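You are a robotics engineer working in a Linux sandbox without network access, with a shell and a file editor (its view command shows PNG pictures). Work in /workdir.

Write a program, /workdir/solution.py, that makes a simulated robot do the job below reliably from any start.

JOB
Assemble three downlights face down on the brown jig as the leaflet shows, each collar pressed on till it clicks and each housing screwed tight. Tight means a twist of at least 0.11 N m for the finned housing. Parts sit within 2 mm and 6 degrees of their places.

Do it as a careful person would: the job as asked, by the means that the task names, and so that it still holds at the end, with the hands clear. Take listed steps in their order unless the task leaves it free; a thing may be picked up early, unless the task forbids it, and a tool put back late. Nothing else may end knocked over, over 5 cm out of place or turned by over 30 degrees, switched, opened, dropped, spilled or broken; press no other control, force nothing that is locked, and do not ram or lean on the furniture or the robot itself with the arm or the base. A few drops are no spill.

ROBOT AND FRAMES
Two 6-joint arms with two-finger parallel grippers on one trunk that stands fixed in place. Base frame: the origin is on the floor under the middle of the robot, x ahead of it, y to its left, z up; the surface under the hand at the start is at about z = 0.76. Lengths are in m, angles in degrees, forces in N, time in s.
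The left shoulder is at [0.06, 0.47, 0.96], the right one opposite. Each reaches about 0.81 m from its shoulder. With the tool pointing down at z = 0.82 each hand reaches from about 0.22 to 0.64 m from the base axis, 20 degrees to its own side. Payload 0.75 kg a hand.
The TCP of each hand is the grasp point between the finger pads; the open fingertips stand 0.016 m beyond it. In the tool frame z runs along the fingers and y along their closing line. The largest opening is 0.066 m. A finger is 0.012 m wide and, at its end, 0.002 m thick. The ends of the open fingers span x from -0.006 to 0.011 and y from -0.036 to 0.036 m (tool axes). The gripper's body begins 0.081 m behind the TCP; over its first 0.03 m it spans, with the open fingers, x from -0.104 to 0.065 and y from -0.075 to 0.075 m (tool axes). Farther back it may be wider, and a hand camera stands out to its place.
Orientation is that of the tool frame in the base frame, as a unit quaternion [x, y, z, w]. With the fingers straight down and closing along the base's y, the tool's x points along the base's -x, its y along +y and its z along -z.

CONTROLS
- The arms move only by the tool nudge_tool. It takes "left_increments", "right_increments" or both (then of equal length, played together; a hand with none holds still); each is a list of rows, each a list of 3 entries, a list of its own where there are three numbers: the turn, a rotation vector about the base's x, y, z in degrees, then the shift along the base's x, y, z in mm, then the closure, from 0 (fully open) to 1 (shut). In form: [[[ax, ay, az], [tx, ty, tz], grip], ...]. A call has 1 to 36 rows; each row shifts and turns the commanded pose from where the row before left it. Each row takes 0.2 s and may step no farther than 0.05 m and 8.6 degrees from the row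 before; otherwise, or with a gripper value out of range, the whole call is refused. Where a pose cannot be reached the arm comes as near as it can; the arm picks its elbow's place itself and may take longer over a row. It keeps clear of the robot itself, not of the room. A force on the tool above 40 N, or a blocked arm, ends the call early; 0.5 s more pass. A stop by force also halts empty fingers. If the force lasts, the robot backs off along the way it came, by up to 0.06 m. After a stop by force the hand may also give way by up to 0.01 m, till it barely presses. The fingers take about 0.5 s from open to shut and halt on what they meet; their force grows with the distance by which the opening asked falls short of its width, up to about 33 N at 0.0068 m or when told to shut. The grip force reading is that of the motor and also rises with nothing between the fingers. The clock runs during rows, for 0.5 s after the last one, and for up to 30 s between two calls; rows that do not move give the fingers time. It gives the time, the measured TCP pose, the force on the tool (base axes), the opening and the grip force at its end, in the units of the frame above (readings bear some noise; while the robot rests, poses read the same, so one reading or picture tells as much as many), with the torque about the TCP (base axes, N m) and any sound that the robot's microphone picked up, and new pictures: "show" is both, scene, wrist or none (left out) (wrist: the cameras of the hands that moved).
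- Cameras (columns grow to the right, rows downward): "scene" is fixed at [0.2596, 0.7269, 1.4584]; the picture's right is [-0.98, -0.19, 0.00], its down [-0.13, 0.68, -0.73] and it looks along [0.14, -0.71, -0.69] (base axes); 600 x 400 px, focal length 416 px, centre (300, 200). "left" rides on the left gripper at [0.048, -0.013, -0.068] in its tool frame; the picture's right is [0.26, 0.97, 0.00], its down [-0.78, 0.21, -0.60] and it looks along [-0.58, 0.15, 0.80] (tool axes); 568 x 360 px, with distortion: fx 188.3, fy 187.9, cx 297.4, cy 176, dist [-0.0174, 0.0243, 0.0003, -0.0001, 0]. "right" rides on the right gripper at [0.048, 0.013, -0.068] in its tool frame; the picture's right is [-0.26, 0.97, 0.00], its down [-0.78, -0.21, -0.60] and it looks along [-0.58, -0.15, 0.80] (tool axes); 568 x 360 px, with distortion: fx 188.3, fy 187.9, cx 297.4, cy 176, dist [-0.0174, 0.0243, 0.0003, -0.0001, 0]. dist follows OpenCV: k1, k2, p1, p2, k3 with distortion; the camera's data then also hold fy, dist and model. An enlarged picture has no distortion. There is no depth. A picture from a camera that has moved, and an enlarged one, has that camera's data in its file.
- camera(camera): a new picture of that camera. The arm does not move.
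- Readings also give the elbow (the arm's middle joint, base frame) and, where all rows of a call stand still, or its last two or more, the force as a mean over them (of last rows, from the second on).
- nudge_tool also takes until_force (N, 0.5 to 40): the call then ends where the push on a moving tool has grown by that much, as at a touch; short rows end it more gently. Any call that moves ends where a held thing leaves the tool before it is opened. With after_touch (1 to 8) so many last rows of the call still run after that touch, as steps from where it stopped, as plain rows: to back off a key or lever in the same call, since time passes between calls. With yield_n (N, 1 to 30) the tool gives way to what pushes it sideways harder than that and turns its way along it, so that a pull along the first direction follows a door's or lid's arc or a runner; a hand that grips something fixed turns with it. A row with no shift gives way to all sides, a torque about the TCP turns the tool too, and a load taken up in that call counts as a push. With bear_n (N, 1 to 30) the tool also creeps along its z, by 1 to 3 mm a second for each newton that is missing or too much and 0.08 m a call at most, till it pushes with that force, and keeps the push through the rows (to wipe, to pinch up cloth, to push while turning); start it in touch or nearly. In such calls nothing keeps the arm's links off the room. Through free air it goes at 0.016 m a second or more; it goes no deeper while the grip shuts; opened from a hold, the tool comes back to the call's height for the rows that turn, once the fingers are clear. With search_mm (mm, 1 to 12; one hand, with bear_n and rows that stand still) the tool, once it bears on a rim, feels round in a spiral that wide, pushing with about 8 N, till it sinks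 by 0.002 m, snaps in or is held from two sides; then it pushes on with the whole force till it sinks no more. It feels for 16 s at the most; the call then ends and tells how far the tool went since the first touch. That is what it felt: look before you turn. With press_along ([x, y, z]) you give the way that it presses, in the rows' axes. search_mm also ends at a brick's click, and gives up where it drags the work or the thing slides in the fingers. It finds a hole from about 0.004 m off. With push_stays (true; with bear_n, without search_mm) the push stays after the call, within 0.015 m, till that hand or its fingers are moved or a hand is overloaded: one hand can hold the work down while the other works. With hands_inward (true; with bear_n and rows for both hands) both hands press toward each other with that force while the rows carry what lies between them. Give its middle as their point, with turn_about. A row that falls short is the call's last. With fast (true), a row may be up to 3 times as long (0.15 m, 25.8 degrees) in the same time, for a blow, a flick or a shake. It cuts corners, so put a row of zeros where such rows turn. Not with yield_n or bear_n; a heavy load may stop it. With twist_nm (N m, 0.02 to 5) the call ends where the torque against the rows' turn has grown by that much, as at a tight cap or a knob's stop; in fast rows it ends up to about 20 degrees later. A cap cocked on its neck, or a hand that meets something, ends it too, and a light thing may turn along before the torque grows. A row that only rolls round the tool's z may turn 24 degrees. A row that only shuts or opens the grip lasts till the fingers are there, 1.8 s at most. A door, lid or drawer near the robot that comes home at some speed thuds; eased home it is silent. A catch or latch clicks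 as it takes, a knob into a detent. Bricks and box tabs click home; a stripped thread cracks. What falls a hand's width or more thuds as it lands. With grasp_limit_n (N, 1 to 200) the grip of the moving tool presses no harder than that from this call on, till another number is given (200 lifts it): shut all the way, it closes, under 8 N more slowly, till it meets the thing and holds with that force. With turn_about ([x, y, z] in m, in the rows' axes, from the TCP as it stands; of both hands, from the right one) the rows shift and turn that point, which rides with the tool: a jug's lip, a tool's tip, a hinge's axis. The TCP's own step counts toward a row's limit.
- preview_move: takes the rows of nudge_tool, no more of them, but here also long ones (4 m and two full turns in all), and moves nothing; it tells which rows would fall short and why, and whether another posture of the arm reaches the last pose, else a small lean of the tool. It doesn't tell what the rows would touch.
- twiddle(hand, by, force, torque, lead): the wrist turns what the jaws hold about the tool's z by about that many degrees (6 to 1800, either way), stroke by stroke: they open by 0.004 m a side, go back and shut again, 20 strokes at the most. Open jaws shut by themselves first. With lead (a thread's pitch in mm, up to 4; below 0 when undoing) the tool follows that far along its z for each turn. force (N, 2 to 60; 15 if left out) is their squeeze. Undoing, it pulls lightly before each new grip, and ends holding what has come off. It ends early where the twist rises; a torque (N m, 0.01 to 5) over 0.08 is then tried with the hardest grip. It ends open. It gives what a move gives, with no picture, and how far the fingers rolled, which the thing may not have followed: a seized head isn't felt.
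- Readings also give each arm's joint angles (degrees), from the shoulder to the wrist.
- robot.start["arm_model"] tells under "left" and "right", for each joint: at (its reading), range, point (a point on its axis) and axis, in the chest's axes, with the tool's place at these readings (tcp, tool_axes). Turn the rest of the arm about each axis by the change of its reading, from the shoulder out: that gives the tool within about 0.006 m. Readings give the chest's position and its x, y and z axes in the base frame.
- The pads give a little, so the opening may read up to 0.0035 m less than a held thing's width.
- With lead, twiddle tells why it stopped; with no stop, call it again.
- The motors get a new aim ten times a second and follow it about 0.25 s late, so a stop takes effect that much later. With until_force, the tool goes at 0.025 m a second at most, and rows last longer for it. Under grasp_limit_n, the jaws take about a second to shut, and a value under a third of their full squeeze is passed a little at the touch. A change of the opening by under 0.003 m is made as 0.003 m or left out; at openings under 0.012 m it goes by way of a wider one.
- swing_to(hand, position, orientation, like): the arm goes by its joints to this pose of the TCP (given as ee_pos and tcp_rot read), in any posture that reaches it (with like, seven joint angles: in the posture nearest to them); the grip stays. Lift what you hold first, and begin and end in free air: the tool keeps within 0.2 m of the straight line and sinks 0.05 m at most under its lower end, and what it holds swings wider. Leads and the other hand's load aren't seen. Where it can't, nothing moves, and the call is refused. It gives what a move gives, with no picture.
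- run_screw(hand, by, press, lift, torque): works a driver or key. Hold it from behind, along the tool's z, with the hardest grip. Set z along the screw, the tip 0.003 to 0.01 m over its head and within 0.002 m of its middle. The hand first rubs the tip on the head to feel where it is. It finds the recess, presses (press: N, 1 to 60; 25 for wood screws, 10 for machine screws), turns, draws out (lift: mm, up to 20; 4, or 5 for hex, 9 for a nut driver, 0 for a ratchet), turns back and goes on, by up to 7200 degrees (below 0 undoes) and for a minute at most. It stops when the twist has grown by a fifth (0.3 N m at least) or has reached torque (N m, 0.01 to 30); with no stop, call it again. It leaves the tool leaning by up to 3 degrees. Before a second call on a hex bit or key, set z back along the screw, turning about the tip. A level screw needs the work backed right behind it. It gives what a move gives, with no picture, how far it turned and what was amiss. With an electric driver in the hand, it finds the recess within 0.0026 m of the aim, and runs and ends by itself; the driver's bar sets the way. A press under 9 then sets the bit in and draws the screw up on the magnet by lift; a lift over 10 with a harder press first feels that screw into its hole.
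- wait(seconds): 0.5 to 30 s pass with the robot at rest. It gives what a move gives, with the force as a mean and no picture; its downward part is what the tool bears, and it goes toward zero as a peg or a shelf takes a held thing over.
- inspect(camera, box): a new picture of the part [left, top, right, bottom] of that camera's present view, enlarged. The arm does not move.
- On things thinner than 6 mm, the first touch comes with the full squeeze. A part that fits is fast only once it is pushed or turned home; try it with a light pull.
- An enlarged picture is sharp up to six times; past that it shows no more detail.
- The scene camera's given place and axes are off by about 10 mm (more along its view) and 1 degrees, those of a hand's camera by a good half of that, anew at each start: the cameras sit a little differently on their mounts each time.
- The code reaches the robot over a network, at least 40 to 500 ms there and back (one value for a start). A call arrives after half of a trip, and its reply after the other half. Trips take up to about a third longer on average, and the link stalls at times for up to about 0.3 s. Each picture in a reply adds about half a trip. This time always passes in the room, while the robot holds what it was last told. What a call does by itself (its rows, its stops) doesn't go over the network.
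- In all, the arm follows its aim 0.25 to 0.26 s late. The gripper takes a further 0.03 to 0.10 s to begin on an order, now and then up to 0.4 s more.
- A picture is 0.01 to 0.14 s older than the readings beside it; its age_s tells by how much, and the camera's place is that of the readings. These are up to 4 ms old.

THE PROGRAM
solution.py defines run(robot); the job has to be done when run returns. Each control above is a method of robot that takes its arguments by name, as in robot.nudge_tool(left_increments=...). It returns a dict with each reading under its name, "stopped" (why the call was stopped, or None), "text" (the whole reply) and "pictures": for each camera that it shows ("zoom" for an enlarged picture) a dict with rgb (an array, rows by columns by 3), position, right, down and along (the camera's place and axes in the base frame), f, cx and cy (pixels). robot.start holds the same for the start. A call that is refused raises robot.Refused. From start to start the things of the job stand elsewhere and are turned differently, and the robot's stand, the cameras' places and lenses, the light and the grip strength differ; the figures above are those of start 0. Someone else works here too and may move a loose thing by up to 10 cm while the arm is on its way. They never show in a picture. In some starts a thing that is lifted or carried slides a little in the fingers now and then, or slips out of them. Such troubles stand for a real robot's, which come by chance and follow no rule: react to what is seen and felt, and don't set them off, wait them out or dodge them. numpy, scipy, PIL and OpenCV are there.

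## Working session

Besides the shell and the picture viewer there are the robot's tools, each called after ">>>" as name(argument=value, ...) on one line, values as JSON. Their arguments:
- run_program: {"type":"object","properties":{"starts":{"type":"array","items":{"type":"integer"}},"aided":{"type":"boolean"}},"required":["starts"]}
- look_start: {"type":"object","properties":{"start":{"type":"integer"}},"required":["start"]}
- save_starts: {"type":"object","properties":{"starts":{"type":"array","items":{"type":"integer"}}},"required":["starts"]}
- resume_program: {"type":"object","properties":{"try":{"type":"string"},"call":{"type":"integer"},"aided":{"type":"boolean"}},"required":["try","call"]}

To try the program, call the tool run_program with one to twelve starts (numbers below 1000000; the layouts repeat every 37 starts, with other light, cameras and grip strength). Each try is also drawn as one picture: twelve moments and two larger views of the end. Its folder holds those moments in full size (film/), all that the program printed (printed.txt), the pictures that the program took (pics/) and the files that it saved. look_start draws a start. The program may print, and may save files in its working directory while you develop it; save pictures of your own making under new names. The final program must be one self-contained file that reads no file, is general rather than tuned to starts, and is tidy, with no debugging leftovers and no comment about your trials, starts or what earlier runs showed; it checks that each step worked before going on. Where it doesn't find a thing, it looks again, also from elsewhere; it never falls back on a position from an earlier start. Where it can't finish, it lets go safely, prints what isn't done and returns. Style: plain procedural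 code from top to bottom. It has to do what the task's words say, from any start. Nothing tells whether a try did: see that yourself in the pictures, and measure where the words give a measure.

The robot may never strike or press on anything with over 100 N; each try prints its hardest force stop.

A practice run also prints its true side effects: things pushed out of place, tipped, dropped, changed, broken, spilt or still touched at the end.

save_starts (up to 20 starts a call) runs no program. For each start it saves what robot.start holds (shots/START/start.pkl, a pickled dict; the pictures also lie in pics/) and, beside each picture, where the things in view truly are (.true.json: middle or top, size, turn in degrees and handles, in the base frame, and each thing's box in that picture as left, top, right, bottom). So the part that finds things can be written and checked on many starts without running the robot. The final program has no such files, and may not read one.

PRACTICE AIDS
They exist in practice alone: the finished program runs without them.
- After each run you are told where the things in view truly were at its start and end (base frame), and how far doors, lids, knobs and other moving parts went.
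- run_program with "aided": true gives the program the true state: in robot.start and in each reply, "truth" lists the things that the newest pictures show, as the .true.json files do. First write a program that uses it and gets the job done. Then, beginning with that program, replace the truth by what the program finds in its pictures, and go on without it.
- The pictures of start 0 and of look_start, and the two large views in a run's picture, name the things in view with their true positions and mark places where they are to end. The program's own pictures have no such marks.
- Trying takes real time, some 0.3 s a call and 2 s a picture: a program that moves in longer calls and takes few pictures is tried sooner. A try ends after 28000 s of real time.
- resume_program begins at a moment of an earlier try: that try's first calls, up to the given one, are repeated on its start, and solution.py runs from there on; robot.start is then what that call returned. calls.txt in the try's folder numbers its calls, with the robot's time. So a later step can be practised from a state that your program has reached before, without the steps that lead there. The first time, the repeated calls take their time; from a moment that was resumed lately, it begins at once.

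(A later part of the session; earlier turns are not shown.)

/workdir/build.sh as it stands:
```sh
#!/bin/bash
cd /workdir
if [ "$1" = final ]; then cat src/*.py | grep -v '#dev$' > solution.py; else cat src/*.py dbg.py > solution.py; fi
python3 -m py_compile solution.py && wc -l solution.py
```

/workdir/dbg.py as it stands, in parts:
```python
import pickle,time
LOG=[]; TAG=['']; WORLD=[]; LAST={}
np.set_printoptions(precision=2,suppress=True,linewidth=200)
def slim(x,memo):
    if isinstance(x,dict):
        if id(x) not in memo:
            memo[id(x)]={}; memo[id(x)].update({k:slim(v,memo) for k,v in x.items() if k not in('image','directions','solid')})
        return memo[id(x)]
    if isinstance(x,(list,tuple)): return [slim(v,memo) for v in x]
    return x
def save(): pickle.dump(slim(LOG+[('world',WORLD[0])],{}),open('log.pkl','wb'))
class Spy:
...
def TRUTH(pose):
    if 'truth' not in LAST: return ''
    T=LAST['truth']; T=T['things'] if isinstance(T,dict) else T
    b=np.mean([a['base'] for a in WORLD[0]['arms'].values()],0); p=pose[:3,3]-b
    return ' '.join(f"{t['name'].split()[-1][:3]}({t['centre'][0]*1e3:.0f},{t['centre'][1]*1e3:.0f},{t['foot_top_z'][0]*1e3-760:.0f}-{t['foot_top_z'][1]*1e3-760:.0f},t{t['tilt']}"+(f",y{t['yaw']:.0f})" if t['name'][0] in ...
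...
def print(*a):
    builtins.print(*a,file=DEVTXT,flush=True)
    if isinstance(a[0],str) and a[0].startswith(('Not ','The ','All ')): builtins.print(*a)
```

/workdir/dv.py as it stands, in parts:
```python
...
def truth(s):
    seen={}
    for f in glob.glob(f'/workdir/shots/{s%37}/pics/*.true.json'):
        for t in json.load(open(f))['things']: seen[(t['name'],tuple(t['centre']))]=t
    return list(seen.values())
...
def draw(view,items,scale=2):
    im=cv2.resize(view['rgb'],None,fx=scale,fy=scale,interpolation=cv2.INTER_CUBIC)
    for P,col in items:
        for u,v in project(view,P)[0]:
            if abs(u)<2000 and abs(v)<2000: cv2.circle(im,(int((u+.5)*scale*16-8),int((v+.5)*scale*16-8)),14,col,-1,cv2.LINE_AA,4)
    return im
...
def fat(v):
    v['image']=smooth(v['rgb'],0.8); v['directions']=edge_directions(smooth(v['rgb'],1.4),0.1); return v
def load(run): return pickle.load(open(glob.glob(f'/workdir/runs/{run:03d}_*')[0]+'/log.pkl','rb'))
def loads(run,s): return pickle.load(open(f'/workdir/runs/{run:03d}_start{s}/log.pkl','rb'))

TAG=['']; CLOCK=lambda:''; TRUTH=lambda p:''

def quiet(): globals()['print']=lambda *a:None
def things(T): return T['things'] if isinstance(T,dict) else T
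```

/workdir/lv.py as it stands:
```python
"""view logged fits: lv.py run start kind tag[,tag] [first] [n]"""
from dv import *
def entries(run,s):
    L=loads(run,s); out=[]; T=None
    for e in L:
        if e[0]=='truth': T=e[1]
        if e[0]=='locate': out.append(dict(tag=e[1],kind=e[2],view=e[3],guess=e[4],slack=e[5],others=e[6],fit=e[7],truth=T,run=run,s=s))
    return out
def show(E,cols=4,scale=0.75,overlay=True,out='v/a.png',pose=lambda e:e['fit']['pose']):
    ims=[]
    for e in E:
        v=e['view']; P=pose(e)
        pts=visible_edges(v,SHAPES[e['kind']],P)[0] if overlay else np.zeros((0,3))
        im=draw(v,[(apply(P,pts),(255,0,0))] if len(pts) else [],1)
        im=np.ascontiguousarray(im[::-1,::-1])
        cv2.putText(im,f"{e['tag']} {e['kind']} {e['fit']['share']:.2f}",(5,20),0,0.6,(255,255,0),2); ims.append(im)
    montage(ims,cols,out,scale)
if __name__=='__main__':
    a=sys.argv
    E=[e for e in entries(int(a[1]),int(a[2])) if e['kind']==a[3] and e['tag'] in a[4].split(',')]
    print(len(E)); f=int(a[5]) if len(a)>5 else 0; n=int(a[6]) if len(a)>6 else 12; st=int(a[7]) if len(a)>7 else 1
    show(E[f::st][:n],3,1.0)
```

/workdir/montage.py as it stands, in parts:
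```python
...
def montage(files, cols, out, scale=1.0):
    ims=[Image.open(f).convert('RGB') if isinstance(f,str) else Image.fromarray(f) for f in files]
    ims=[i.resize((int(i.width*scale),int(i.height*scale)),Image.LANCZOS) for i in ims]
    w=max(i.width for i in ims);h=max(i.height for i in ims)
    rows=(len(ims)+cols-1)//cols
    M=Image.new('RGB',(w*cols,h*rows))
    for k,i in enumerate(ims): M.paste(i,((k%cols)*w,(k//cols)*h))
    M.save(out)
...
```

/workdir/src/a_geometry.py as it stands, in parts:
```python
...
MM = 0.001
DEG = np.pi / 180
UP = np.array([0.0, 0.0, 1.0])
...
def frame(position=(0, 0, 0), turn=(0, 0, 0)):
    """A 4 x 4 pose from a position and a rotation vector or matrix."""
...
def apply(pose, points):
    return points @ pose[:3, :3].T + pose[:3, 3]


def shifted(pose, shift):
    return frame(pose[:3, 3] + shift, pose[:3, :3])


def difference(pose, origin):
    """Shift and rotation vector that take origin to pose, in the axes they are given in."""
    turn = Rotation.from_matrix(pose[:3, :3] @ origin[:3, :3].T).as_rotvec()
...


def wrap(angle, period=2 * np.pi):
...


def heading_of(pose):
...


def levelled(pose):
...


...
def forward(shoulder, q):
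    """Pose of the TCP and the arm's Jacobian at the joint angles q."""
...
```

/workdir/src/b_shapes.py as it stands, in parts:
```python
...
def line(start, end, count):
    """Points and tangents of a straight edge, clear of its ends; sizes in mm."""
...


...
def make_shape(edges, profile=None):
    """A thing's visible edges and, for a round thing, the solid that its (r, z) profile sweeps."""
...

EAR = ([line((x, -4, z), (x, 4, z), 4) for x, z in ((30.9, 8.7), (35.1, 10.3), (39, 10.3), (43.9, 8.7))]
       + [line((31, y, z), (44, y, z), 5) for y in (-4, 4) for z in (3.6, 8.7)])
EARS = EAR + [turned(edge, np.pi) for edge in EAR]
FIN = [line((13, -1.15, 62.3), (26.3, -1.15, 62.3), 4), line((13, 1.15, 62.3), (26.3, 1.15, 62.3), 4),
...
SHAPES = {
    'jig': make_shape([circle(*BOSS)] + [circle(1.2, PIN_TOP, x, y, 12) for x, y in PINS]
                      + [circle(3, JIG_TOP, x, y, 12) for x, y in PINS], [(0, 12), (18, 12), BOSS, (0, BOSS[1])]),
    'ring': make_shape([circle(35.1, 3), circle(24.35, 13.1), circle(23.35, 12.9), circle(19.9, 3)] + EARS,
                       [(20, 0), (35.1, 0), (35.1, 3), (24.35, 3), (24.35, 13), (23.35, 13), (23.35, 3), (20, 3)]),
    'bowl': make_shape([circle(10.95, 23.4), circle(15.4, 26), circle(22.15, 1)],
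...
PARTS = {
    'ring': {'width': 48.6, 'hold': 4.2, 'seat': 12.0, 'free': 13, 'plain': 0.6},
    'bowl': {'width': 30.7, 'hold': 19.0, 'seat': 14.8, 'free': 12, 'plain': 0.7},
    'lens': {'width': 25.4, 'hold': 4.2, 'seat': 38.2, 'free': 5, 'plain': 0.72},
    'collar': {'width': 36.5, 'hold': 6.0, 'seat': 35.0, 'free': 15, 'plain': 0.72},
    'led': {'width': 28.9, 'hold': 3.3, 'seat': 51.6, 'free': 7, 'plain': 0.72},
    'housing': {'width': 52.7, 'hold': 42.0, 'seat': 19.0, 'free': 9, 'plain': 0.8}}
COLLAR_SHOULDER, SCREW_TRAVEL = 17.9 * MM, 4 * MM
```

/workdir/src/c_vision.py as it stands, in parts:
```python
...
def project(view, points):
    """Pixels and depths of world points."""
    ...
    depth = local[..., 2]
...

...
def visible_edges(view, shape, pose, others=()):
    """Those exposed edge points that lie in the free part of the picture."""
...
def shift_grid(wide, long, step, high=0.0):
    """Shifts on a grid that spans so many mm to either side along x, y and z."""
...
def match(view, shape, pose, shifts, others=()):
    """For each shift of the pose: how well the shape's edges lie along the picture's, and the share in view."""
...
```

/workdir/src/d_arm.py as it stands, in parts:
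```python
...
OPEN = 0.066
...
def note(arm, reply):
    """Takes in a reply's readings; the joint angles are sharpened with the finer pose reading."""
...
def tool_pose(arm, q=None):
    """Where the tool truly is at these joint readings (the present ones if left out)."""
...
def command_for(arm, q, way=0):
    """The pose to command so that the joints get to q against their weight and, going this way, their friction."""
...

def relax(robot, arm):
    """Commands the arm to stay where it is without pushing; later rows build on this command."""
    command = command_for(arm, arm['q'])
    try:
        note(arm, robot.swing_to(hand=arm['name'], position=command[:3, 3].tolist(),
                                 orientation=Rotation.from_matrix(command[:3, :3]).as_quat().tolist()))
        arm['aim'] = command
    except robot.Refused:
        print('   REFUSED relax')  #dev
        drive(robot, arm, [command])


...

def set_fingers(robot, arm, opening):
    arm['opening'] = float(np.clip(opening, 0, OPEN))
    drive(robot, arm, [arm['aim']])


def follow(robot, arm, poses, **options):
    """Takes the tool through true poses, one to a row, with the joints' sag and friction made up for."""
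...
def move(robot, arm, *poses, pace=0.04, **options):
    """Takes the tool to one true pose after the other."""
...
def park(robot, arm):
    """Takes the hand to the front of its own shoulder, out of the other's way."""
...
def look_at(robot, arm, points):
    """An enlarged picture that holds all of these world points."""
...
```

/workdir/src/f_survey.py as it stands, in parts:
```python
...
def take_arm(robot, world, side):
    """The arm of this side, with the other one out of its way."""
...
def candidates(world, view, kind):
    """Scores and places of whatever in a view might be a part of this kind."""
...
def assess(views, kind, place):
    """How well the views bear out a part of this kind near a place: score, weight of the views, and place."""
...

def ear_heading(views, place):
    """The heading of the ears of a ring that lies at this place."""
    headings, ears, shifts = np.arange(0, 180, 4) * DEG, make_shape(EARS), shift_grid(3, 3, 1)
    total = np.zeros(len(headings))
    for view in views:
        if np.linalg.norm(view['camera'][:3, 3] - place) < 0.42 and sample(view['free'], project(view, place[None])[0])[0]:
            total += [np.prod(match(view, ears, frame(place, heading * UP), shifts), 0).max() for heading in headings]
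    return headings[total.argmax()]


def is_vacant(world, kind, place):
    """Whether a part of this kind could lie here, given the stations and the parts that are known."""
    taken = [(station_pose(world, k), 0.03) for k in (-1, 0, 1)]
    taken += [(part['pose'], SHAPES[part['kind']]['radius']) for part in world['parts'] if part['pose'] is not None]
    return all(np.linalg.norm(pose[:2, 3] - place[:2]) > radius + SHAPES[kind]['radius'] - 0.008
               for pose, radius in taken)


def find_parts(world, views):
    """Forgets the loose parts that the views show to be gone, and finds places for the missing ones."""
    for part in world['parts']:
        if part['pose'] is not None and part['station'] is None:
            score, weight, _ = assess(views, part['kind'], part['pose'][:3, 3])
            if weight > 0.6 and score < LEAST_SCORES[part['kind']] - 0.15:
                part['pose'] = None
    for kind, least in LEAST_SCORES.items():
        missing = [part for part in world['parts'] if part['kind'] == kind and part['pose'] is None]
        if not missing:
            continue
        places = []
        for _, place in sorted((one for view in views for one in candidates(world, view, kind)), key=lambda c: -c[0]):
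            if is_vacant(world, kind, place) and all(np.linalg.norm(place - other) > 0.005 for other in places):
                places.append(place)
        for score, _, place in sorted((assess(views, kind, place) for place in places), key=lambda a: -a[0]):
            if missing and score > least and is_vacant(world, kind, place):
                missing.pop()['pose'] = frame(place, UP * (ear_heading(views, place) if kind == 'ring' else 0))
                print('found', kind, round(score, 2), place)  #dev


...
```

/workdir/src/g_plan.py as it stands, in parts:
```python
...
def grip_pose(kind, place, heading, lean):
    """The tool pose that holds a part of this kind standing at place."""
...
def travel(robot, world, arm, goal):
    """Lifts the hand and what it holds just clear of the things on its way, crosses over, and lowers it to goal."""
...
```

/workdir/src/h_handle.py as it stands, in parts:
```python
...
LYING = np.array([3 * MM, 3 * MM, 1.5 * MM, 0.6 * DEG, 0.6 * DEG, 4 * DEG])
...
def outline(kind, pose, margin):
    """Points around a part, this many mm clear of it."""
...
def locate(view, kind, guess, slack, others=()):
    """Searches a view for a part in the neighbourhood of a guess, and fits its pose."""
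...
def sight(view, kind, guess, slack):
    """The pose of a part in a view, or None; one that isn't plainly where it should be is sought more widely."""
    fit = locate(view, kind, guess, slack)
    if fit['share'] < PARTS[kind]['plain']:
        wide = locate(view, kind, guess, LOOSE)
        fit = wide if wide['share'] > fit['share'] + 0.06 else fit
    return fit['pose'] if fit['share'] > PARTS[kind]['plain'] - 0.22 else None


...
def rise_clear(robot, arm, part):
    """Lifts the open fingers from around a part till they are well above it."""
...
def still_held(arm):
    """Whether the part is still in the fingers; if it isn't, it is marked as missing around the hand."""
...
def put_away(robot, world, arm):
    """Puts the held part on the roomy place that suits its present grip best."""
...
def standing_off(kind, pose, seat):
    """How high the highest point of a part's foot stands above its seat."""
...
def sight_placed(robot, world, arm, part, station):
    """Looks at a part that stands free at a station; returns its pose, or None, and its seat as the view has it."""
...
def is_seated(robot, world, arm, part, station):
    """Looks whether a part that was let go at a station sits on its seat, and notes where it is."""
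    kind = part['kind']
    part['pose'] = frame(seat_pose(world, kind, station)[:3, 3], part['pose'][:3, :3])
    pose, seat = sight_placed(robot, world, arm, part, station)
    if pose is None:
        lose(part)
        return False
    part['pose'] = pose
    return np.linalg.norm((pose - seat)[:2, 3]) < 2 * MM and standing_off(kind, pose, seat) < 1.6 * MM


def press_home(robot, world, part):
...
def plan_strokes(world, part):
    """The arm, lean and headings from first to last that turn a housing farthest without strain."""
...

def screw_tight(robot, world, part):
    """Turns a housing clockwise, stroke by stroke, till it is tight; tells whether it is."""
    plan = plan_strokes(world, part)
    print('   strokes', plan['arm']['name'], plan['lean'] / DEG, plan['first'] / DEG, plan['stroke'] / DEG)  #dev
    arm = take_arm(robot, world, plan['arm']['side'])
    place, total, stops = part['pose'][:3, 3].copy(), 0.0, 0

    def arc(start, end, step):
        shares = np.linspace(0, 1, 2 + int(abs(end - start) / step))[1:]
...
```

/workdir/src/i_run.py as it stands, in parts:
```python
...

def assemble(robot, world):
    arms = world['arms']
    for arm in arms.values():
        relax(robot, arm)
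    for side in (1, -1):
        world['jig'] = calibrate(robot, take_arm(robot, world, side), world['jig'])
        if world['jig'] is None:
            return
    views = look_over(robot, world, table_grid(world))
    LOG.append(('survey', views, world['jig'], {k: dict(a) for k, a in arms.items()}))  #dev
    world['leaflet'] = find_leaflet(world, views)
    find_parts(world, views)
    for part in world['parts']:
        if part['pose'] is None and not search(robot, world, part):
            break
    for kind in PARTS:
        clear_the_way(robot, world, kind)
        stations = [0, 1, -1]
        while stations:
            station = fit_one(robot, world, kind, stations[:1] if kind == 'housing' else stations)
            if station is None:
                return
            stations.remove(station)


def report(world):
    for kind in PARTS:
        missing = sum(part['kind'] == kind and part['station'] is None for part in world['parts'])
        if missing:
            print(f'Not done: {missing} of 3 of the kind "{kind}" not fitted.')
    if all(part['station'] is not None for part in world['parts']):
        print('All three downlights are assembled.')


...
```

```bash
cd /workdir; python3 - <<'E'
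p='src/b_shapes.py'; s=open(p).read()
s=s.replace('''EAR = ([line((x, -4, z), (x, 4, z), 4) for x, z in ((30.9, 8.7), (35.1, 10.3), (39, 10.3), (43.9, 8.7))]
       + [line((31, y, z), (44, y, z), 5) for y in (-4, 4) for z in (3.6, 8.7)])
''','''EAR = ([line((x, -4, z), (x, 4, z), 3) for x, z in ((30.9, 8.7), (35.1, 10.3), (39, 10.3), (43.9, 8.7))]
       + [line((31, y, 8.7), (44, y, 8.7), 6) for y in (-4, 4)])
''')
open(p,'w').write(s)
p='src/f_survey.py'; s=open(p).read()
a=s.index('def ear_heading'); b=s.index('def is_vacant')
s=s[:a]+'''def turned_to_ears(views, pose, step, doubt):
    """A ring's pose, which may be so many mm off, turned in steps to where the views show its ears."""
    ears, shifts = make_shape(EARS), shift_grid(doubt, doubt, 1)
    views = [view for view in views if np.linalg.norm((view['camera'] - pose)[:3, 3]) < 0.42]
    poses = [pose @ frame(turn=spin * UP) for spin in np.arange(-np.pi / 2, np.pi / 2, step)]
    return max(poses, key=lambda pose: sum(np.prod(match(view, ears, pose, shifts), 0).max() for view in views))


'''+s[b:]
s=s.replace('''                missing.pop()['pose'] = frame(place, UP * (ear_heading(views, place) if kind == 'ring' else 0))
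''','''                pose = frame(place)
                missing.pop()['pose'] = turned_to_ears(views, pose, 3 * DEG, 3) if kind == 'ring' else pose
''')
open(p,'w').write(s)
p='src/h_handle.py'; s=open(p).read()
s=s.replace('''    return fit['pose'] if fit['share'] > PARTS[kind]['plain'] - 0.22 else None
''','''    if fit['share'] < PARTS[kind]['plain'] - 0.22:
        return None
    return turned_to_ears([view], fit['pose'], 0.5 * DEG, 0) if kind == 'ring' else fit['pose']
''')
s=s.replace('''    part['pose'] = pose
    return np.linalg.norm((pose - seat)[:2, 3]) < 2 * MM and standing_off(kind, pose, seat) < 1.6 * MM
''','''    part['pose'] = pose
    aligned = kind != 'ring' or abs(wrap(heading_of(pose) - heading_of(seat), np.pi)) < 5 * DEG
    return aligned and np.linalg.norm((pose - seat)[:2, 3]) < 2 * MM and standing_off(kind, pose, seat) < 1.6 * MM
''')
open(p,'w').write(s)
s=open('dbg.py').read()
s=s.replace("LOG=[]; TAG","""class Log(list):
    def append(s,e):
        def thin(v):
            if 'thin' not in v: v['thin']={k:x for k,x in v.items() if k not in('image','directions','free')}; v['thin']['free']=np.packbits(v['free'])
            return v['thin']
        if e[0]=='locate': e=e[:3]+(thin(e[3]),)+e[4:]
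        if e[0]=='survey': e=(e[0],[thin(v) for v in e[1]])+e[2:]
        list.append(s,e)
LOG=Log(); TAG""")
s=s.replace("slim(LOG+[","slim(list(LOG)+[")
open('dbg.py','w').write(s)
s=open('dv.py').read()
s=s.replace("def loads(run,s): return pickle.load(open(f'/workdir/runs/{run:03d}_start{s}/log.pkl','rb'))","""def loads(run,s):
    L=pickle.load(open(f'/workdir/runs/{run:03d}_start{s}/log.pkl','rb'))
    for v in [e[3] for e in L if e[0]=='locate']+[v for e in L if e[0]=='survey' for v in e[1]]:
        if v['free'].ndim==1: h,w=v['rgb'].shape[:2]; v['free']=np.unpackbits(v['free'])[:h*w].reshape(h,w)
    return L""")
open('dv.py','w').write(s)
E
cat > r8.py <<'E'
from dv import *
import re,time; quiet()
for d in sorted(glob.glob('runs/03[456]_start*/log.pkl')):
    run,s=map(int,re.findall(r'(\d+)_start(\d+)',d)[0])
    L=loads(run,s); sv=[e for e in L if e[0]=='survey'][0]; views=[fat(dict(v)) for v in sv[1]]; b=np.mean([a['base'] for a in sv[3].values()],0)
    world={'jig':sv[2],'parts':[]}
    T=[t for t in truth(s) if t['name']=='trim ring']
    places=[]
    for _,p in sorted((o for v in views for o in candidates(world,v,'ring')),key=lambda c:-c[0]):
        if all(np.linalg.norm(p-o)>0.01 for o in places) and is_vacant(world,'ring',p): places.append(p)
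    A=sorted((assess(views,'ring',p) for p in places),key=lambda a:-a[0]); out=[]
    t0=time.process_time()
    for sc,w,p in A[:5]:
        t=[t for t in T if np.hypot(*(np.array(t['centre'][:2])-(p-b)[:2]))<0.015]
        out.append(f"{sc:.2f}"+(f"({wrap(heading_of(turned_to_ears(views,frame(p),3*DEG,3))-t[0]['yaw']*DEG,np.pi)/DEG:+.0f})" if t else 'x'))
    ch=[]
    for e in L:
        if e[0]=='locate' and e[1]=='base' and e[2]=='ring' and np.random.rand()<0.0: pass
    print(run,s,out,round(time.process_time()-t0,1))
E
python3 r8.py
```

```text
34 10 ['0.72(-1)', '0.71(+1)', '0.70(-1)', '0.56(+1)', '0.54(-1)'] 1.0
34 13 ['0.79(+1)', '0.76(+1)', '0.74(-1)', '0.58(+7)', '0.48x'] 0.7
34 3 ['0.73(-1)', '0.72(+1)', '0.70(-1)', '0.60(+5)', '0.51x'] 0.6
34 7 ['0.76(+1)', '0.74(+0)', '0.73(-1)', '0.52(-7)', '0.46x'] 0.7
35 0 ['0.79(+1)', '0.74(+0)', '0.71(-2)', '0.58(+0)', '0.58(-2)'] 0.8
35 17 ['0.74(+0)', '0.73(+1)', '0.73(-1)', '0.54(+0)', '0.52(+7)'] 0.7
35 5 ['0.73(+1)', '0.73(-1)', '0.72(+0)', '0.59(+8)', '0.47x'] 0.8
35 6 ['0.76(-1)', '0.74(+0)', '0.72(-1)', '0.59(-7)', '0.50(+8)'] 0.8
36 11 ['0.78(+1)', '0.76(+1)', '0.75(+1)', '0.58(-8)', '0.54(+7)'] 0.8
36 2 ['0.79(+0)', '0.74(+1)', '0.73(+0)', '0.59(+0)', '0.53(+0)'] 0.9
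36 4 ['0.75(-1)', '0.72(+1)', '0.71(+2)', '0.46x', '0.44x'] 0.5
36 8 ['0.73(-1)', '0.72(+0)', '0.69(+0)', '0.48x', '0.47x'] 0.4
```

```bash
cd /workdir; python3 - <<'E'
p='src/d_arm.py'; s=open(p).read()
a=s.index('def relax'); b=s.index('def set_fingers')
s=s[:a]+'''def play(robot, arm, commands, **options):
    """Plays commanded poses, as a rule one to a row, and returns the last reply."""
    rows = []
    for command in commands:
        step = difference(command, arm['aim'])
        pieces = 1 + int(max(np.linalg.norm(step[:3]) / 0.049, np.linalg.norm(step[3:]) / (8.5 * DEG)))
        shift, turn = np.round(step[:3] / MM / pieces, 1), np.round(step[3:] / DEG / pieces, 2)
        arm['aim'] = frame(arm['aim'][:3, 3] + pieces * shift * MM,
                           cv2.Rodrigues(pieces * turn * DEG)[0] @ arm['aim'][:3, :3])
        rows += [[turn.tolist(), shift.tolist(), float(1 - arm['opening'] / OPEN)]] * pieces
    for first in range(0, len(rows), 36):
        reply = robot.nudge_tool(**{arm['name'] + '_increments': rows[first:first + 36]}, **options)
        note(arm, reply)
        if reply['stopped']:
            print('   STOPPED', reply['stopped'])  #dev
            break
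    return reply


def relax(robot, arm):
    """Commands the arm to stay where it is without pushing; later rows build on this command."""
    command = command_for(arm, arm['q'])
    try:
        note(arm, robot.swing_to(hand=arm['name'], position=command[:3, 3].tolist(),
                                 orientation=Rotation.from_matrix(command[:3, :3]).as_quat().tolist()))
        arm['aim'] = command
    except robot.Refused:
        print('   REFUSED relax')  #dev
        play(robot, arm, [command])


def drive(robot, arm, commands, **options):
    """Plays commanded poses; where the robot has changed the command itself, it is set anew."""
    reply = play(robot, arm, commands, **options)
    if reply['stopped'] or 'bear_n' in options:
        arm['aim'] = forward(arm['shoulder'], arm['q'])[0]
        relax(robot, arm)
    return reply


'''+s[b:]
open(p,'w').write(s)

p='src/h_handle.py'; s=open(p).read()
a=s.index('def screw_tight')
s=s[:a]+'''def turn_housing(robot, world, plan, part, most):
    """Turns a housing stroke by stroke, clockwise by at most this angle or back by a negative one.

    Returns how far it went, and whether it stopped there against the twist in two strokes running.
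    """
    arm, way = plan['arm'], np.sign(most)
    first = plan['first'] if way > 0 else plan['first'] - plan['stroke']

    def arc(start, end, step):
        shares = np.linspace(0, 1, 2 + int(abs(end - start) / step))[1:]
        return [grip_pose('housing', place, start + (end - start) * share, plan['lean']) for share in shares]

    arm['opening'] = OPEN
    travel(robot, world, arm, shifted(grip_pose('housing', part['pose'][:3, 3], first, plan['lean']), 0.035 * UP))
    view = look_at(robot, arm, outline('housing', part['pose'], 8))
    place = locate(view, 'housing', part['pose'], LYING)['pose'][:3, 3]
    height, total, stops = place[2], 0.0, 0
    move(robot, arm, grip_pose('housing', place, first, plan['lean']), pace=0.008)
    while stops < 2 and abs(total) < abs(most):
        set_fingers(robot, arm, 0.04)
        before = tool_pose(arm)
        reply = follow(robot, arm, arc(first, first - way * plan['stroke'], 5 * DEG), twist_nm=TWIST[way])
        turn = -difference(tool_pose(arm), before)[5]
        print('   stroke', round(turn / DEG), round(total / DEG), arm['width'], reply[arm['name'] + '_ft_torque'], reply[arm['name'] + '_contact_force'], TRUTH(part['pose']))  #dev
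        total, stops = total + turn, stops + 1 if reply['stopped'] else 0
        place[2] = height - np.clip(total / (2 * np.pi) * THREAD, -SCREW_TRAVEL, SCREW_TRAVEL)
        relax(robot, arm)
        set_fingers(robot, arm, OPEN)
        follow(robot, arm, arc(first - turn, first, 7 * DEG))
    rise_clear(robot, arm, part)
    part['pose'] = levelled(frame(place, part['pose'][:3, :3]))
    return total, stops == 2


def screw_tight(robot, world, part):
    """Screws a housing down till it is tight, and tells whether it is. One that binds on the way is undone."""
    plan = plan_strokes(world, part)
    print('   strokes', plan['arm']['name'], plan['lean'] / DEG, plan['first'] / DEG, plan['stroke'] / DEG)  #dev
    take_arm(robot, world, plan['arm']['side'])
    turned_by, tight = turn_housing(robot, world, plan, part, 1500 * DEG)
    pose, seat = sight_placed(robot, world, plan['arm'], part, part['station'])
    print('   tight', tight, round(turned_by / DEG))  #dev
    if tight and pose is not None and pose[2, 3] < seat[2, 3] - SCREW_TRAVEL + 1.5 * MM:
        return True
    turn_housing(robot, world, plan, part, -abs(turned_by) - 90 * DEG)
    return False


'''
open(p,'w').write(s)
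p='src/b_shapes.py'; s=open(p).read()
s=s.replace('''COLLAR_SHOULDER, SCREW_TRAVEL = 17.9 * MM, 4 * MM
''','''COLLAR_SHOULDER, THREAD, SCREW_TRAVEL = 17.9 * MM, 1.5 * MM, 4 * MM
TWIST = {1: 0.2, -1: 0.45}  # N m at which a stroke ends, screwing down and undoing
''')
open(p,'w').write(s)
p='src/i_run.py'; s=open(p).read()
s=s.replace('''def report(world):''','''def withdraw(robot, world):
    """Puts down whatever is still held, and takes both hands clear."""
    for arm in sorted(world['arms'].values(), key=lambda arm: arm['parked']):
        if still_held(arm):
            put_away(robot, world, arm)
        park(robot, arm)


def report(world):''')
a=s.index('    try:\n        assemble')
s=s[:a]+'''    __import__('atexit').register(save)  #dev
    for stage in (assemble, withdraw):
        try:
            stage(robot, world)
        except robot.Refused as refusal:
            print('The robot refused a call:', refusal)
        finally:  #dev
            save()  #dev
    report(world)
'''
s=s.replace("    __import__('atexit').register(save)  #dev\n","")
open(p,'w').write(s)
E
./build.sh
```

```text
1556 solution.py
```

>>> run_program(starts=[9,12,14,15,16,18], aided=true)

```text
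start 9: the program ran to its end; ended at 1304 s after 692 calls; force stops 0; side effects: none; picture: runs/037_start9/film.png
truly, at the start (base frame, m): trim ring middle [0.283, 0.273, 0.766], turned 57.0 degrees; small bowl middle [0.313, 0.113, 0.773], turned -114.0 degrees; spot lens middle [0.297, 0.029, 0.765], turned 144.0 degrees; led module middle [0.544, -0.345, 0.765], turned 71.0 degrees; trim ring middle [0.4, 0.229, 0.766], turned -109.0 degrees; small bowl middle [0.506, 0.426, 0.773], turned 87.0 degrees; led module middle [0.254, -0.213, 0.765], turned 174.0 degrees; trim ring middle [0.513, 0.256, 0.766], turned -84.0 degrees; small bowl middle [0.358, 0.455, 0.773], turned 18.0 degrees; spot lens middle [0.319, -0.278, 0.765], turned -2.0 degrees; led module middle [0.337, -0.038, 0.765], turned 55.0 degrees; small collar middle [0.405, -0.251, 0.771], turned -84.0 degrees; finned housing middle [0.338, -0.152, 0.791], turned 51.0 degrees; small collar middle [0.567, -0.145, 0.771], turned -9.0 degrees; finned housing middle [0.593, -0.228, 0.791], turned -35.0 degrees; small collar middle [0.504, -0.263, 0.771], turned -15.0 degrees
truly, at the end (base frame, m): trim ring middle [0.469, -0.025, 0.778], turned 90.0 degrees; small bowl middle [0.47, -0.14, 0.788], turned -144.0 degrees; trim ring middle [0.47, -0.14, 0.778], turned -89.0 degrees; trim ring middle [0.47, 0.09, 0.778], turned -90.0 degrees; small bowl middle [0.47, -0.025, 0.788], turned -79.0 degrees; led module middle [0.469, -0.14, 0.817], turned 35.0 degrees; finned housing middle [0.469, -0.025, 0.806], turned -128.0 degrees; finned housing middle [0.47, -0.14, 0.806], turned 166.0 degrees; small collar middle [0.47, -0.14, 0.805], turned 4.0 degrees; finned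 housing middle [0.47, 0.09, 0.806], turned 150.0 degrees; wide downlight housing middle [0.659, 0.572, 0.777], turned -90.0 degrees
All three downlights are assembled.

start 12: the program ran to its end; ended at 1410 s after 695 calls; force stops 0; side effects: none; picture: runs/037_start12/film.png
truly, at the start (base frame, m): trim ring middle [0.355, 0.07, 0.766], turned 78.0 degrees; small bowl middle [0.352, 0.375, 0.773], turned -92.0 degrees; spot lens middle [0.468, 0.18, 0.765], turned -106.0 degrees; led module middle [0.342, -0.235, 0.765], turned 27.0 degrees; trim ring middle [0.414, 0.285, 0.766], turned -94.0 degrees; small bowl middle [0.463, 0.405, 0.773], turned -141.0 degrees; spot lens middle [0.325, -0.031, 0.765], turned 81.0 degrees; led module middle [0.569, -0.23, 0.765], turned 108.0 degrees; trim ring middle [0.532, 0.287, 0.766], turned -97.0 degrees; small bowl middle [0.262, 0.126, 0.773], turned 37.0 degrees; spot lens middle [0.345, -0.084, 0.765], turned 38.0 degrees; led module middle [0.326, -0.461, 0.765], turned -3.0 degrees; small collar middle [0.285, -0.301, 0.771], turned 161.0 degrees; finned housing middle [0.541, -0.331, 0.791], turned 3.0 degrees; small collar middle [0.406, -0.364, 0.771], turned 33.0 degrees; finned housing middle [0.575, -0.1, 0.791], turned -60.0 degrees
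truly, at the end (base frame, m): trim ring middle [0.47, 0.09, 0.778], turned 91.0 degrees; small bowl middle [0.47, -0.025, 0.788], turned -180.0 degrees; trim ring middle [0.47, -0.14, 0.778], turned -91.0 degrees; small bowl middle [0.47, 0.09, 0.788], turned -171.0 degrees; led module middle [0.47, -0.025, 0.817], turned 138.0 degrees; trim ring middle [0.47, -0.025, 0.778], turned -90.0 degrees; finned housing middle [0.47, -0.025, 0.806], turned -147.0 degrees; finned housing middle [0.47, 0.09, 0.806], turned 160.0 degrees; small collar middle [0.47, -0.025, 0.805], turned 172.0 degrees; finned housing middle [0.47, -0.14, 0.806], turned -29.0 degrees; wide downlight housing middle [0.659, 0.572, 0.777], turned -90.0 degrees
All three downlights are assembled.

start 14: the program ran to its end; ended at 1260 s after 678 calls; force stops 0; side effects: none; picture: runs/037_start14/film.png
truly, at the start (base frame, m): trim ring middle [0.298, 0.217, 0.766], turned 32.0 degrees; small bowl middle [0.274, 0.045, 0.773], turned -67.0 degrees; spot lens middle [0.382, 0.31, 0.765], turned 126.0 degrees; led module middle [0.566, -0.288, 0.765], turned 162.0 degrees; trim ring middle [0.438, 0.209, 0.766], turned -2.0 degrees; small bowl middle [0.506, 0.491, 0.773], turned 131.0 degrees; led module middle [0.552, -0.022, 0.765], turned 47.0 degrees; trim ring middle [0.323, 0.43, 0.766], turned 147.0 degrees; small bowl middle [0.495, 0.394, 0.773], turned 10.0 degrees; led module middle [0.428, -0.303, 0.765], turned 88.0 degrees; small collar middle [0.364, -0.303, 0.771], turned -105.0 degrees; finned housing middle [0.331, -0.381, 0.791], turned 119.0 degrees; small collar middle [0.5, -0.265, 0.771], turned 58.0 degrees; finned housing middle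 [0.476, -0.367, 0.791], turned 170.0 degrees; small collar middle [0.344, -0.219, 0.771], turned 93.0 degrees; finned housing middle [0.724, -0.293, 0.791], turned -100.0 degrees
truly, at the end (base frame, m): trim ring middle [0.47, -0.026, 0.778], turned -89.0 degrees; small bowl middle [0.47, -0.14, 0.788], turned -99.0 degrees; led module middle [0.47, -0.14, 0.817], turned 180.0 degrees; trim ring middle [0.47, -0.14, 0.778], turned -91.0 degrees; small bowl middle [0.47, -0.025, 0.788], turned 40.0 degrees; trim ring middle [0.47, 0.09, 0.778], turned 91.0 degrees; small bowl middle [0.47, 0.09, 0.788], turned -27.0 degrees; led module middle [0.47, -0.025, 0.817], turned 147.0 degrees; small collar middle [0.47, -0.14, 0.805], turned -98.0 degrees; finned housing middle [0.47, 0.09, 0.806], turned 0.0 degrees; small collar middle [0.47, -0.025, 0.805], turned 77.0 degrees; finned housing middle [0.47, -0.026, 0.806], turned 21.0 degrees; small collar middle [0.47, 0.09, 0.805], turned 128.0 degrees; finned housing middle [0.47, -0.14, 0.806], turned 140.0 degrees; wide downlight housing middle [0.659, 0.572, 0.777], turned -90.0 degrees
All three downlights are assembled.

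start 15: the program ran to its end; ended at 1204 s after 673 calls; force stops 0; side effects: none; picture: runs/037_start15/film.png
truly, at the start (base frame, m): trim ring middle [0.289, 0.279, 0.766], turned 74.0 degrees; small bowl middle [0.296, 0.081, 0.773], turned 134.0 degrees; led module middle [0.552, -0.006, 0.765], turned 39.0 degrees; trim ring middle [0.412, 0.255, 0.766], turned -102.0 degrees; small bowl middle [0.425, 0.366, 0.773], turned -161.0 degrees; spot lens middle [0.382, 0.054, 0.765], turned -64.0 degrees; led module middle [0.367, -0.06, 0.765], turned 172.0 degrees; trim ring middle [0.563, 0.266, 0.766], turned -89.0 degrees; small bowl middle [0.573, 0.383, 0.773], turned -26.0 degrees; spot lens middle [0.327, -0.159, 0.765], turned -34.0 degrees; led module middle [0.43, -0.274, 0.765], turned -158.0 degrees; small collar middle [0.549, -0.166, 0.771], turned -20.0 degrees; finned housing middle [0.289, -0.4, 0.791], turned 50.0 degrees; small collar middle [0.595, -0.317, 0.771], turned 66.0 degrees; finned housing middle [0.388, -0.356, 0.791], turned -172.0 degrees; small collar middle [0.499, -0.25, 0.771], turned -84.0 degrees
truly, at the end (base frame, m): trim ring middle [0.47, -0.14, 0.778], turned 91.0 degrees; small bowl middle [0.47, 0.09, 0.788], turned 153.0 degrees; trim ring middle [0.47, 0.09, 0.778], turned -90.0 degrees; small bowl middle [0.47, -0.025, 0.788], turned -142.0 degrees; led module middle [0.47, -0.14, 0.817], turned 169.0 degrees; trim ring middle [0.47, -0.025, 0.778], turned -89.0 degrees; small bowl middle [0.47, -0.14, 0.788], turned -100.0 degrees; spot lens middle [0.47, -0.14, 0.804], turned -35.0 degrees; led module middle [0.47, -0.025, 0.817], turned -131.0 degrees; finned housing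 middle [0.47, 0.09, 0.806], turned -50.0 degrees; finned housing middle [0.47, -0.025, 0.806], turned 44.0 degrees; small collar middle [0.47, -0.025, 0.805], turned -56.0 degrees; finned housing middle [0.47, -0.14, 0.806], turned 102.0 degrees; wide downlight housing middle [0.659, 0.572, 0.777], turned -90.0 degrees
All three downlights are assembled.

start 16: the program ran to its end; ended at 774 s after 432 calls; force stops 0; side effects: none; picture: runs/037_start16/film.png
truly, at the start (base frame, m): trim ring middle [0.287, 0.285, 0.766], turned -2.0 degrees; small bowl middle [0.277, 0.446, 0.773], turned -34.0 degrees; spot lens middle [0.342, -0.076, 0.765], turned 160.0 degrees; led module middle [0.356, 0.001, 0.765], turned -42.0 degrees; trim ring middle [0.408, 0.257, 0.766], turned -103.0 degrees; small bowl middle [0.417, 0.363, 0.773], turned -85.0 degrees; led module middle [0.311, -0.447, 0.765], turned 128.0 degrees; trim ring middle [0.545, 0.23, 0.766], turned 89.0 degrees; small bowl middle [0.429, 0.435, 0.773], turned 77.0 degrees; spot lens middle [0.266, 0.152, 0.765], turned -67.0 degrees; led module middle [0.402, -0.354, 0.765], turned 43.0 degrees; small collar middle [0.303, -0.32, 0.771], turned 126.0 degrees; finned housing middle [0.291, -0.208, 0.791], turned -145.0 degrees; small collar middle [0.367, -0.289, 0.771], turned -174.0 degrees; finned housing middle [0.586, -0.266, 0.791], turned -126.0 degrees; small collar middle [0.506, -0.259, 0.771], turned -4.0 degrees
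truly, at the end (base frame, m): trim ring middle [0.47, -0.14, 0.778], turned -90.0 degrees; small bowl middle [0.47, -0.025, 0.788], turned -4.0 degrees; spot lens middle [0.471, -0.14, 0.804], turned 150.0 degrees; led module middle [0.356, 0.001, 0.765], turned -42.0 degrees; trim ring middle [0.47, 0.09, 0.778], turned -90.0 degrees; small bowl middle [0.47, 0.09, 0.788], turned -104.0 degrees; led module middle [0.311, -0.447, 0.765], turned 128.0 degrees; trim ring middle [0.469, -0.025, 0.778], turned 90.0 degrees; small bowl middle [0.47, -0.14, 0.788], turned -15.0 degrees; led module middle [0.402, -0.354, 0.765], turned 43.0 degrees; small collar middle [0.303, -0.32, 0.771], turned 126.0 degrees; finned housing middle [0.291, -0.208, 0.791], turned -145.0 degrees; small collar middle [0.367, -0.289, 0.771], turned -174.0 degrees; finned housing middle [0.586, -0.266, 0.791], turned -126.0 degrees; small collar middle [0.506, -0.259, 0.771], turned -4.0 degrees; finned housing middle [0.702, -0.298, 0.791], turned 42.0 degrees
Not done: 2 of 3 of the kind "lens" not fitted.
Not done: 3 of 3 of the kind "collar" not fitted.
Not done: 3 of 3 of the kind "led" not fitted.
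Not done: 3 of 3 of the kind "housing" not fitted.

start 18: the program ran to its end; ended at 1507 s after 704 calls; force stops 0; side effects: none; picture: runs/037_start18/film.png
truly, at the start (base frame, m): trim ring middle [0.419, 0.065, 0.766], turned 120.0 degrees; small bowl middle [0.31, 0.242, 0.773], turned 137.0 degrees; led module middle [0.33, -0.083, 0.765], turned -137.0 degrees; trim ring middle [0.421, 0.235, 0.766], turned 125.0 degrees; small bowl middle [0.656, 0.318, 0.773], turned 18.0 degrees; spot lens middle [0.315, 0.032, 0.765], turned -95.0 degrees; led module middle [0.429, -0.152, 0.765], turned 12.0 degrees; trim ring middle [0.559, 0.197, 0.766], turned -110.0 degrees; small bowl middle [0.426, 0.38, 0.773], turned 113.0 degrees; led module middle [0.579, -0.474, 0.765], turned -53.0 degrees; small collar middle [0.325, -0.281, 0.771], turned 81.0 degrees; finned housing middle [0.326, -0.178, 0.791], turned -119.0 degrees; small collar middle [0.515, -0.338, 0.771], turned 141.0 degrees; finned housing middle [0.63, -0.301, 0.791], turned 84.0 degrees; small collar middle [0.64, -0.199, 0.771], turned 167.0 degrees; finned housing middle [0.713, -0.367, 0.791], turned 169.0 degrees
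truly, at the end (base frame, m): trim ring middle [0.52, 0.04, 0.778], turned 89.0 degrees; small bowl middle [0.52, -0.075, 0.788], turned 107.0 degrees; led module middle [0.52, 0.039, 0.817], turned -114.0 degrees; trim ring middle [0.52, -0.19, 0.778], turned 91.0 degrees; small bowl middle [0.52, 0.04, 0.788], turned 1.0 degrees; spot lens middle [0.521, -0.19, 0.804], turned -126.0 degrees; led module middle [0.52, -0.075, 0.817], turned 32.0 degrees; trim ring middle [0.52, -0.075, 0.778], turned -90.0 degrees; small bowl middle [0.52, -0.19, 0.788], turned 40.0 degrees; small collar middle [0.52, -0.19, 0.805], turned 79.0 degrees; finned housing middle [0.52, 0.04, 0.806], turned 90.0 degrees; small collar middle [0.52, -0.075, 0.805], turned 171.0 degrees; finned housing middle [0.52, -0.075, 0.806], turned -66.0 degrees; finned housing middle [0.52, -0.19, 0.806], turned -20.0 degrees; wide downlight housing middle [0.709, 0.522, 0.777], turned -90.0 degrees
All three downlights are assembled.
```

```bash
cd /workdir; python3 st.py 37; grep -n "^lens" runs/037_start16/dev.txt; awk '/^lens/{f=1} f' runs/037_start16/dev.txt | cut -c1-200 | grep -v "base  ring" | tail -60; grep found runs/037_start16/dev.txt | tail -7
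```

```text
037_start12 found 18  rin:l0d rin:l0> rin:r0d rin:l21Ld bow:l0d bow:r15d bow:l21d len:r0dL len:l0d len:r15d col:l32> col:r0dp col:r15dp col:r0> col:l0dp led:r0d led:r15d led:r0> led:l0d hou:r15dT905 hou:r21>mmm hou:l0mmdT906 hou:r32>m hou:r0mdT904 cpu=105
037_start14 found 18  rin:l0d rin:l0> rin:r0d rin:l0> rin:r8d bow:r0d bow:l0d bow:l21d len:r0dL len:l0d len:r8d col:r0dp col:r8dp col:r0> col:l0dp led:r0d led:r8d led:r27> led:l0d hou:r8dT909 hou:r0> hou:l0dT908 hou:r32> hou:r0dT904 cpu=107
037_start15 found 18  rin:l0d rin:l0> rin:r0d rin:l21dd bow:l0d bow:l0> bow:r0d bow:l21dd len:r0LdL len:l0ddd len:r15d col:r0dp col:r8dp col:r8> col:l0dp led:r0d led:r8d led:l27md hou:r8dT908 hou:r0> hou:l0dT904 hou:r21mdT911 cpu=104
037_start16 found 18  rin:l0d rin:l0> rin:r0d rin:l21d bow:l0dL bow:l0> bow:r0d bow:l21d len:l0d len:r0LLdL len:r0LLLLdL len:r0LLLLdL !Not done: 2 of 3 of the kind "lens" not ! !Not done: 3 of 3 of the kind "collar" no! !Not done: 3 of 3 of the kind "led" not f! !Not done: 3 of 3 of the kind "housing" n! cpu=80
037_start18 found 18  rin:l15d rin:l8> rin:r0d rin:l0> rin:r15d bow:l15md bow:l0> bow:r0d bow:l0> bow:r15d len:r0d len:l15d len:r32md col:r0dp col:r8dp col:r21> col:l15dp led:r0d led:r15d led:l15md hou:r15mdT906 hou:r0> hou:l15mmdT903 hou:r27mmdT906 cpu=105
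037_start9 found 18  rin:l0d rin:l8> rin:r0d rin:l21d bow:l0d bow:r15md bow:l0> bow:r8d len:r0d len:r8dL len:r32>mm len:l0d col:r0dp col:r8dp col:r8> col:l0dp led:r0md led:r8d led:r0> led:l0d hou:r8dT917 hou:r0> hou:l0dT904 hou:r8dT907 cpu=105
125:lens [0.27 0.14 0.76] left 0.0 [-60. -40.   0.] None t=443.8 call=229 cpu=64
140:lens [ 0.34 -0.08  0.76] right 0.0 [50. 40.  0.] None t=474.1 call=246 cpu=67
157:lens [ 0.47 -0.15  0.8 ] right 0.0 [40. 40.  0.] None t=526.0 call=275 cpu=72
176:lens [ 0.47 -0.15  0.8 ] right 0.0 [40. 40.  0.] None t=572.1 call=303 cpu=80
lens [0.27 0.14 0.76] left 0.0 [-60. -40.   0.] None t=443.8 call=229 cpu=64
     fetch  lens 0.9 [-0.58 -0.48 -0.43  0.02 -0.02 -0.  ]
     fetch  lens 0.92 [ 0.16  0.02  0.08  0.05 -0.03 -0.  ]
   width 0.0252 [ 0.04 -0.07 -0.33  0.04 -0.06 -0.1 ]
     held  lens 0.81 [-0.08 -0.14 -0.17 -0.01 -0.04  0.  ]
     held  lens 0.81 [-0.27 -0.02 -0.07 -0.04 -0.09  0.  ]
   aim [-0.12  0.01  9.19]
     held  lens 0.83 [-0.2  -0.22 -0.15  0.94  1.15  0.  ]
   down [-0.32  1.08  0.35] off 0.7 rin(470,90,12-25,t0,y-90) bow(470,90,15-41,t0) len(469,90,38-49,t2)
     after  lens 0.74 [-0.37  0.58 -0.28 -0.19 -0.07  0.  ]
   after [-0.37  0.58 -0.28] off -0.2 rin(470,90,12-25,t0,y-90) bow(470,90,15-41,t0) len(469,90,38-49,t0)
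lens [ 0.34 -0.08  0.76] right 0.0 [50. 40.  0.] None t=474.1 call=246 cpu=67
     fetch  lens 0.88 [ 0.3  -0.77 -1.48 -0.01 -0.06  0.  ]
     fetch  lens 0.91 [ 0.04 -0.07 -0.09 -0.03 -0.09  0.  ]
   width 0.0255 [ 0.24 -0.88 -1.22 -0.25 -0.    0.14]
     held  lens 0.7 [ 0.33  0.33  0.38  0.25 -0.36 -0.  ]
     held LOOSE lens 0.47 [-0.78  1.34  2.79  6.83  1.37  0.17]
     held  lens 0.75 [-0.17  0.05 -0.02 -0.28 -0.03  0.  ]
   aim [-0.87 -0.73  9.99]
     held  lens 0.64 [-0.07  0.29 -0.17  0.21 -0.27  0.  ]
     held LOOSE lens 0.58 [  0.87   0.38  -0.57   2.7  -17.06   0.76]
   down [ 0.79 -0.04  0.5 ] off 0.6 rin(470,-140,12-25,t0,y-90) bow(470,-140,15-41,t0) len(471,-140,39-49,t0)
     after  lens 0.38 [-2.04 -0.01 -0.03  0.12 -0.82  0.  ]
     after LOOSE lens 0.37 [  3.23  -0.09   1.97   1.53 -18.03   0.65]
lens [ 0.47 -0.15  0.8 ] right 0.0 [40. 40.  0.] None t=526.0 call=275 cpu=72
     fetch  lens 0.59 [ 0.76 -0.19 -0.25  0.08 -0.17 -0.  ]
     fetch LOOSE lens 0.5 [-1.27 -1.46  4.46 -7.34 -3.99  0.31]
     fetch  lens 0.62 [ 0.16 -0.14  0.1   0.01 -0.12 -0.01]
     fetch LOOSE lens 0.49 [  0.61  -0.19   1.     3.02 -14.73   0.39]
   width 0.0252 [ 0.86  0.51 -0.98 -0.12 -0.08 -0.09]
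     held  lens 0.78 [-0.07 -0.15 -0.22 -0.07 -0.12  0.  ]
     held  lens 0.68 [ 0.03  0.29 -0.23  0.32 -0.35  0.  ]
     held LOOSE lens 0.58 [-1.64  0.08  2.42  0.01  3.71 -0.18]
   aim [-1.65 -1.72  9.04]
     held  lens 0.55 [ 0.07 -0.07 -0.1  -0.24 -0.41 -0.01]
     held LOOSE lens 0.55 [-1.71 -0.05  4.22  1.56  1.98  0.1 ]
   down [ 0.1   0.77 -0.03] off 0.1 rin(470,-140,12-25,t0,y-90) bow(470,-140,15-41,t0) len(470,-139,38-49,t0)
     after  lens 0.48 [ 0.21  0.78 -0.18  0.14 -0.5  -0.  ]
     after LOOSE lens 0.46 [-1.92 -0.87  0.74 -9.3  -5.17  0.12]
lens [ 0.47 -0.15  0.8 ] right 0.0 [40. 40.  0.] None t=572.1 call=303 cpu=80
     fetch  lens 0.65 [ 0.24  0.59 -0.53  0.01 -0.14  0.  ]
     fetch LOOSE lens 0.48 [  0.26   0.6    0.77   2.72 -11.86   0.31]
     fetch  lens 0.61 [ 0.12 -0.02  0.45  0.06 -0.16  0.  ]
     fetch LOOSE lens 0.4 [  3.11   0.24   1.15   1.26 -18.89   1.49]
   width 0.0252 [-0.04 -0.88 -1.56  0.    0.04 -0.18]
     held  lens 0.76 [-0.06  0.28 -0.32  0.19 -0.01 -0.  ]
     held  lens 0.47 [-0.12  0.06  0.04  0.24 -0.4   0.  ]
     held LOOSE lens 0.47 [ -0.37  -0.19   3.58   6.11 -13.07   0.49]
   aim [-0.64 -0.66  9.34]
     held  lens 0.56 [-0.05  0.27 -0.02 -0.2  -0.41 -0.  ]
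     held LOOSE lens 0.53 [ 0.09  0.22 -0.11 -0.57 -1.08 -0.02]
   down [0.28 0.57 0.41] off 0.5 rin(470,-140,12-25,t0,y-90) bow(470,-140,15-41,t0) len(471,-139,38-49,t0)
     after  lens 0.33 [-1.51  0.08 -0.05 -0.17 -0.42 -0.  ]
     after LOOSE lens 0.4 [ -1.1    2.1   -0.5   17.03 -17.08  -0.06]
Not done: 2 of 3 of the kind "lens" not fitted.
Not done: 3 of 3 of the kind "collar" not fitted.
Not done: 3 of 3 of the kind "led" not fitted.
Not done: 3 of 3 of the kind "housing" not fitted.
found collar 0.82 [ 0.31 -0.33  0.76]
found led 0.94 [ 0.31 -0.46  0.76]
found led 0.91 [ 0.4  -0.36  0.76]
found led 0.9 [ 0.36 -0.01  0.76]
found lens 0.9 [ 0.34 -0.08  0.76]
found lens 0.89 [0.54 0.03 0.76]
found lens 0.87 [0.27 0.14 0.76]
```

```bash
cd /workdir; python3 - <<'E'
from lv import *
import re
ims=[]
E=[]
for run,s in ((37,16),(37,15),(37,14),(37,12),(37,9),(36,2),(35,0),(35,17)):
    F=[e for e in entries(run,s) if e['kind']=='lens' and e['tag']=='after' and e['slack'][0]<0.004]
    E+=F if s==16 else sorted(F,key=lambda e:e['fit']['share'])[:1]
    print(run,s,[round(e['fit']['share'],2) for e in F])
for e in E[:8]:
    v=e['view']; P=e['fit']['pose']; c=project(v,apply(P,np.array([[0,0,0.004]])))[0][0]
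    row=[]
    for ov in (0,1):
        im=draw(v,[(apply(P,visible_edges(v,SHAPES['lens'],P)[0]),(255,0,0))] if ov else [],3)
        im=cv2.getRectSubPix(im,(420,420),(float(c[0]*3),float(c[1]*3)))
        im=np.ascontiguousarray(im[::-1,::-1]); cv2.putText(im,f"{e['s']} {e['fit']['share']:.2f} f{v['f']:.0f}",(5,20),0,0.6,(255,255,0),2); ims.append(im)
montage(ims,4,'v/a.png',0.8)
E
```

```text
37 16 [0.74, 0.38, 0.48, 0.33]
37 15 [0.63, 0.83, 0.78]
37 14 [0.69, 0.79, 0.75]
37 12 [0.71, 0.77, 0.77]
37 9 [0.74, 0.58, 0.83]
36 2 [0.71, 0.83, 0.79]
35 0 [0.6, 0.74, 0.85]
35 17 [0.7, 0.84, 0.86]
```

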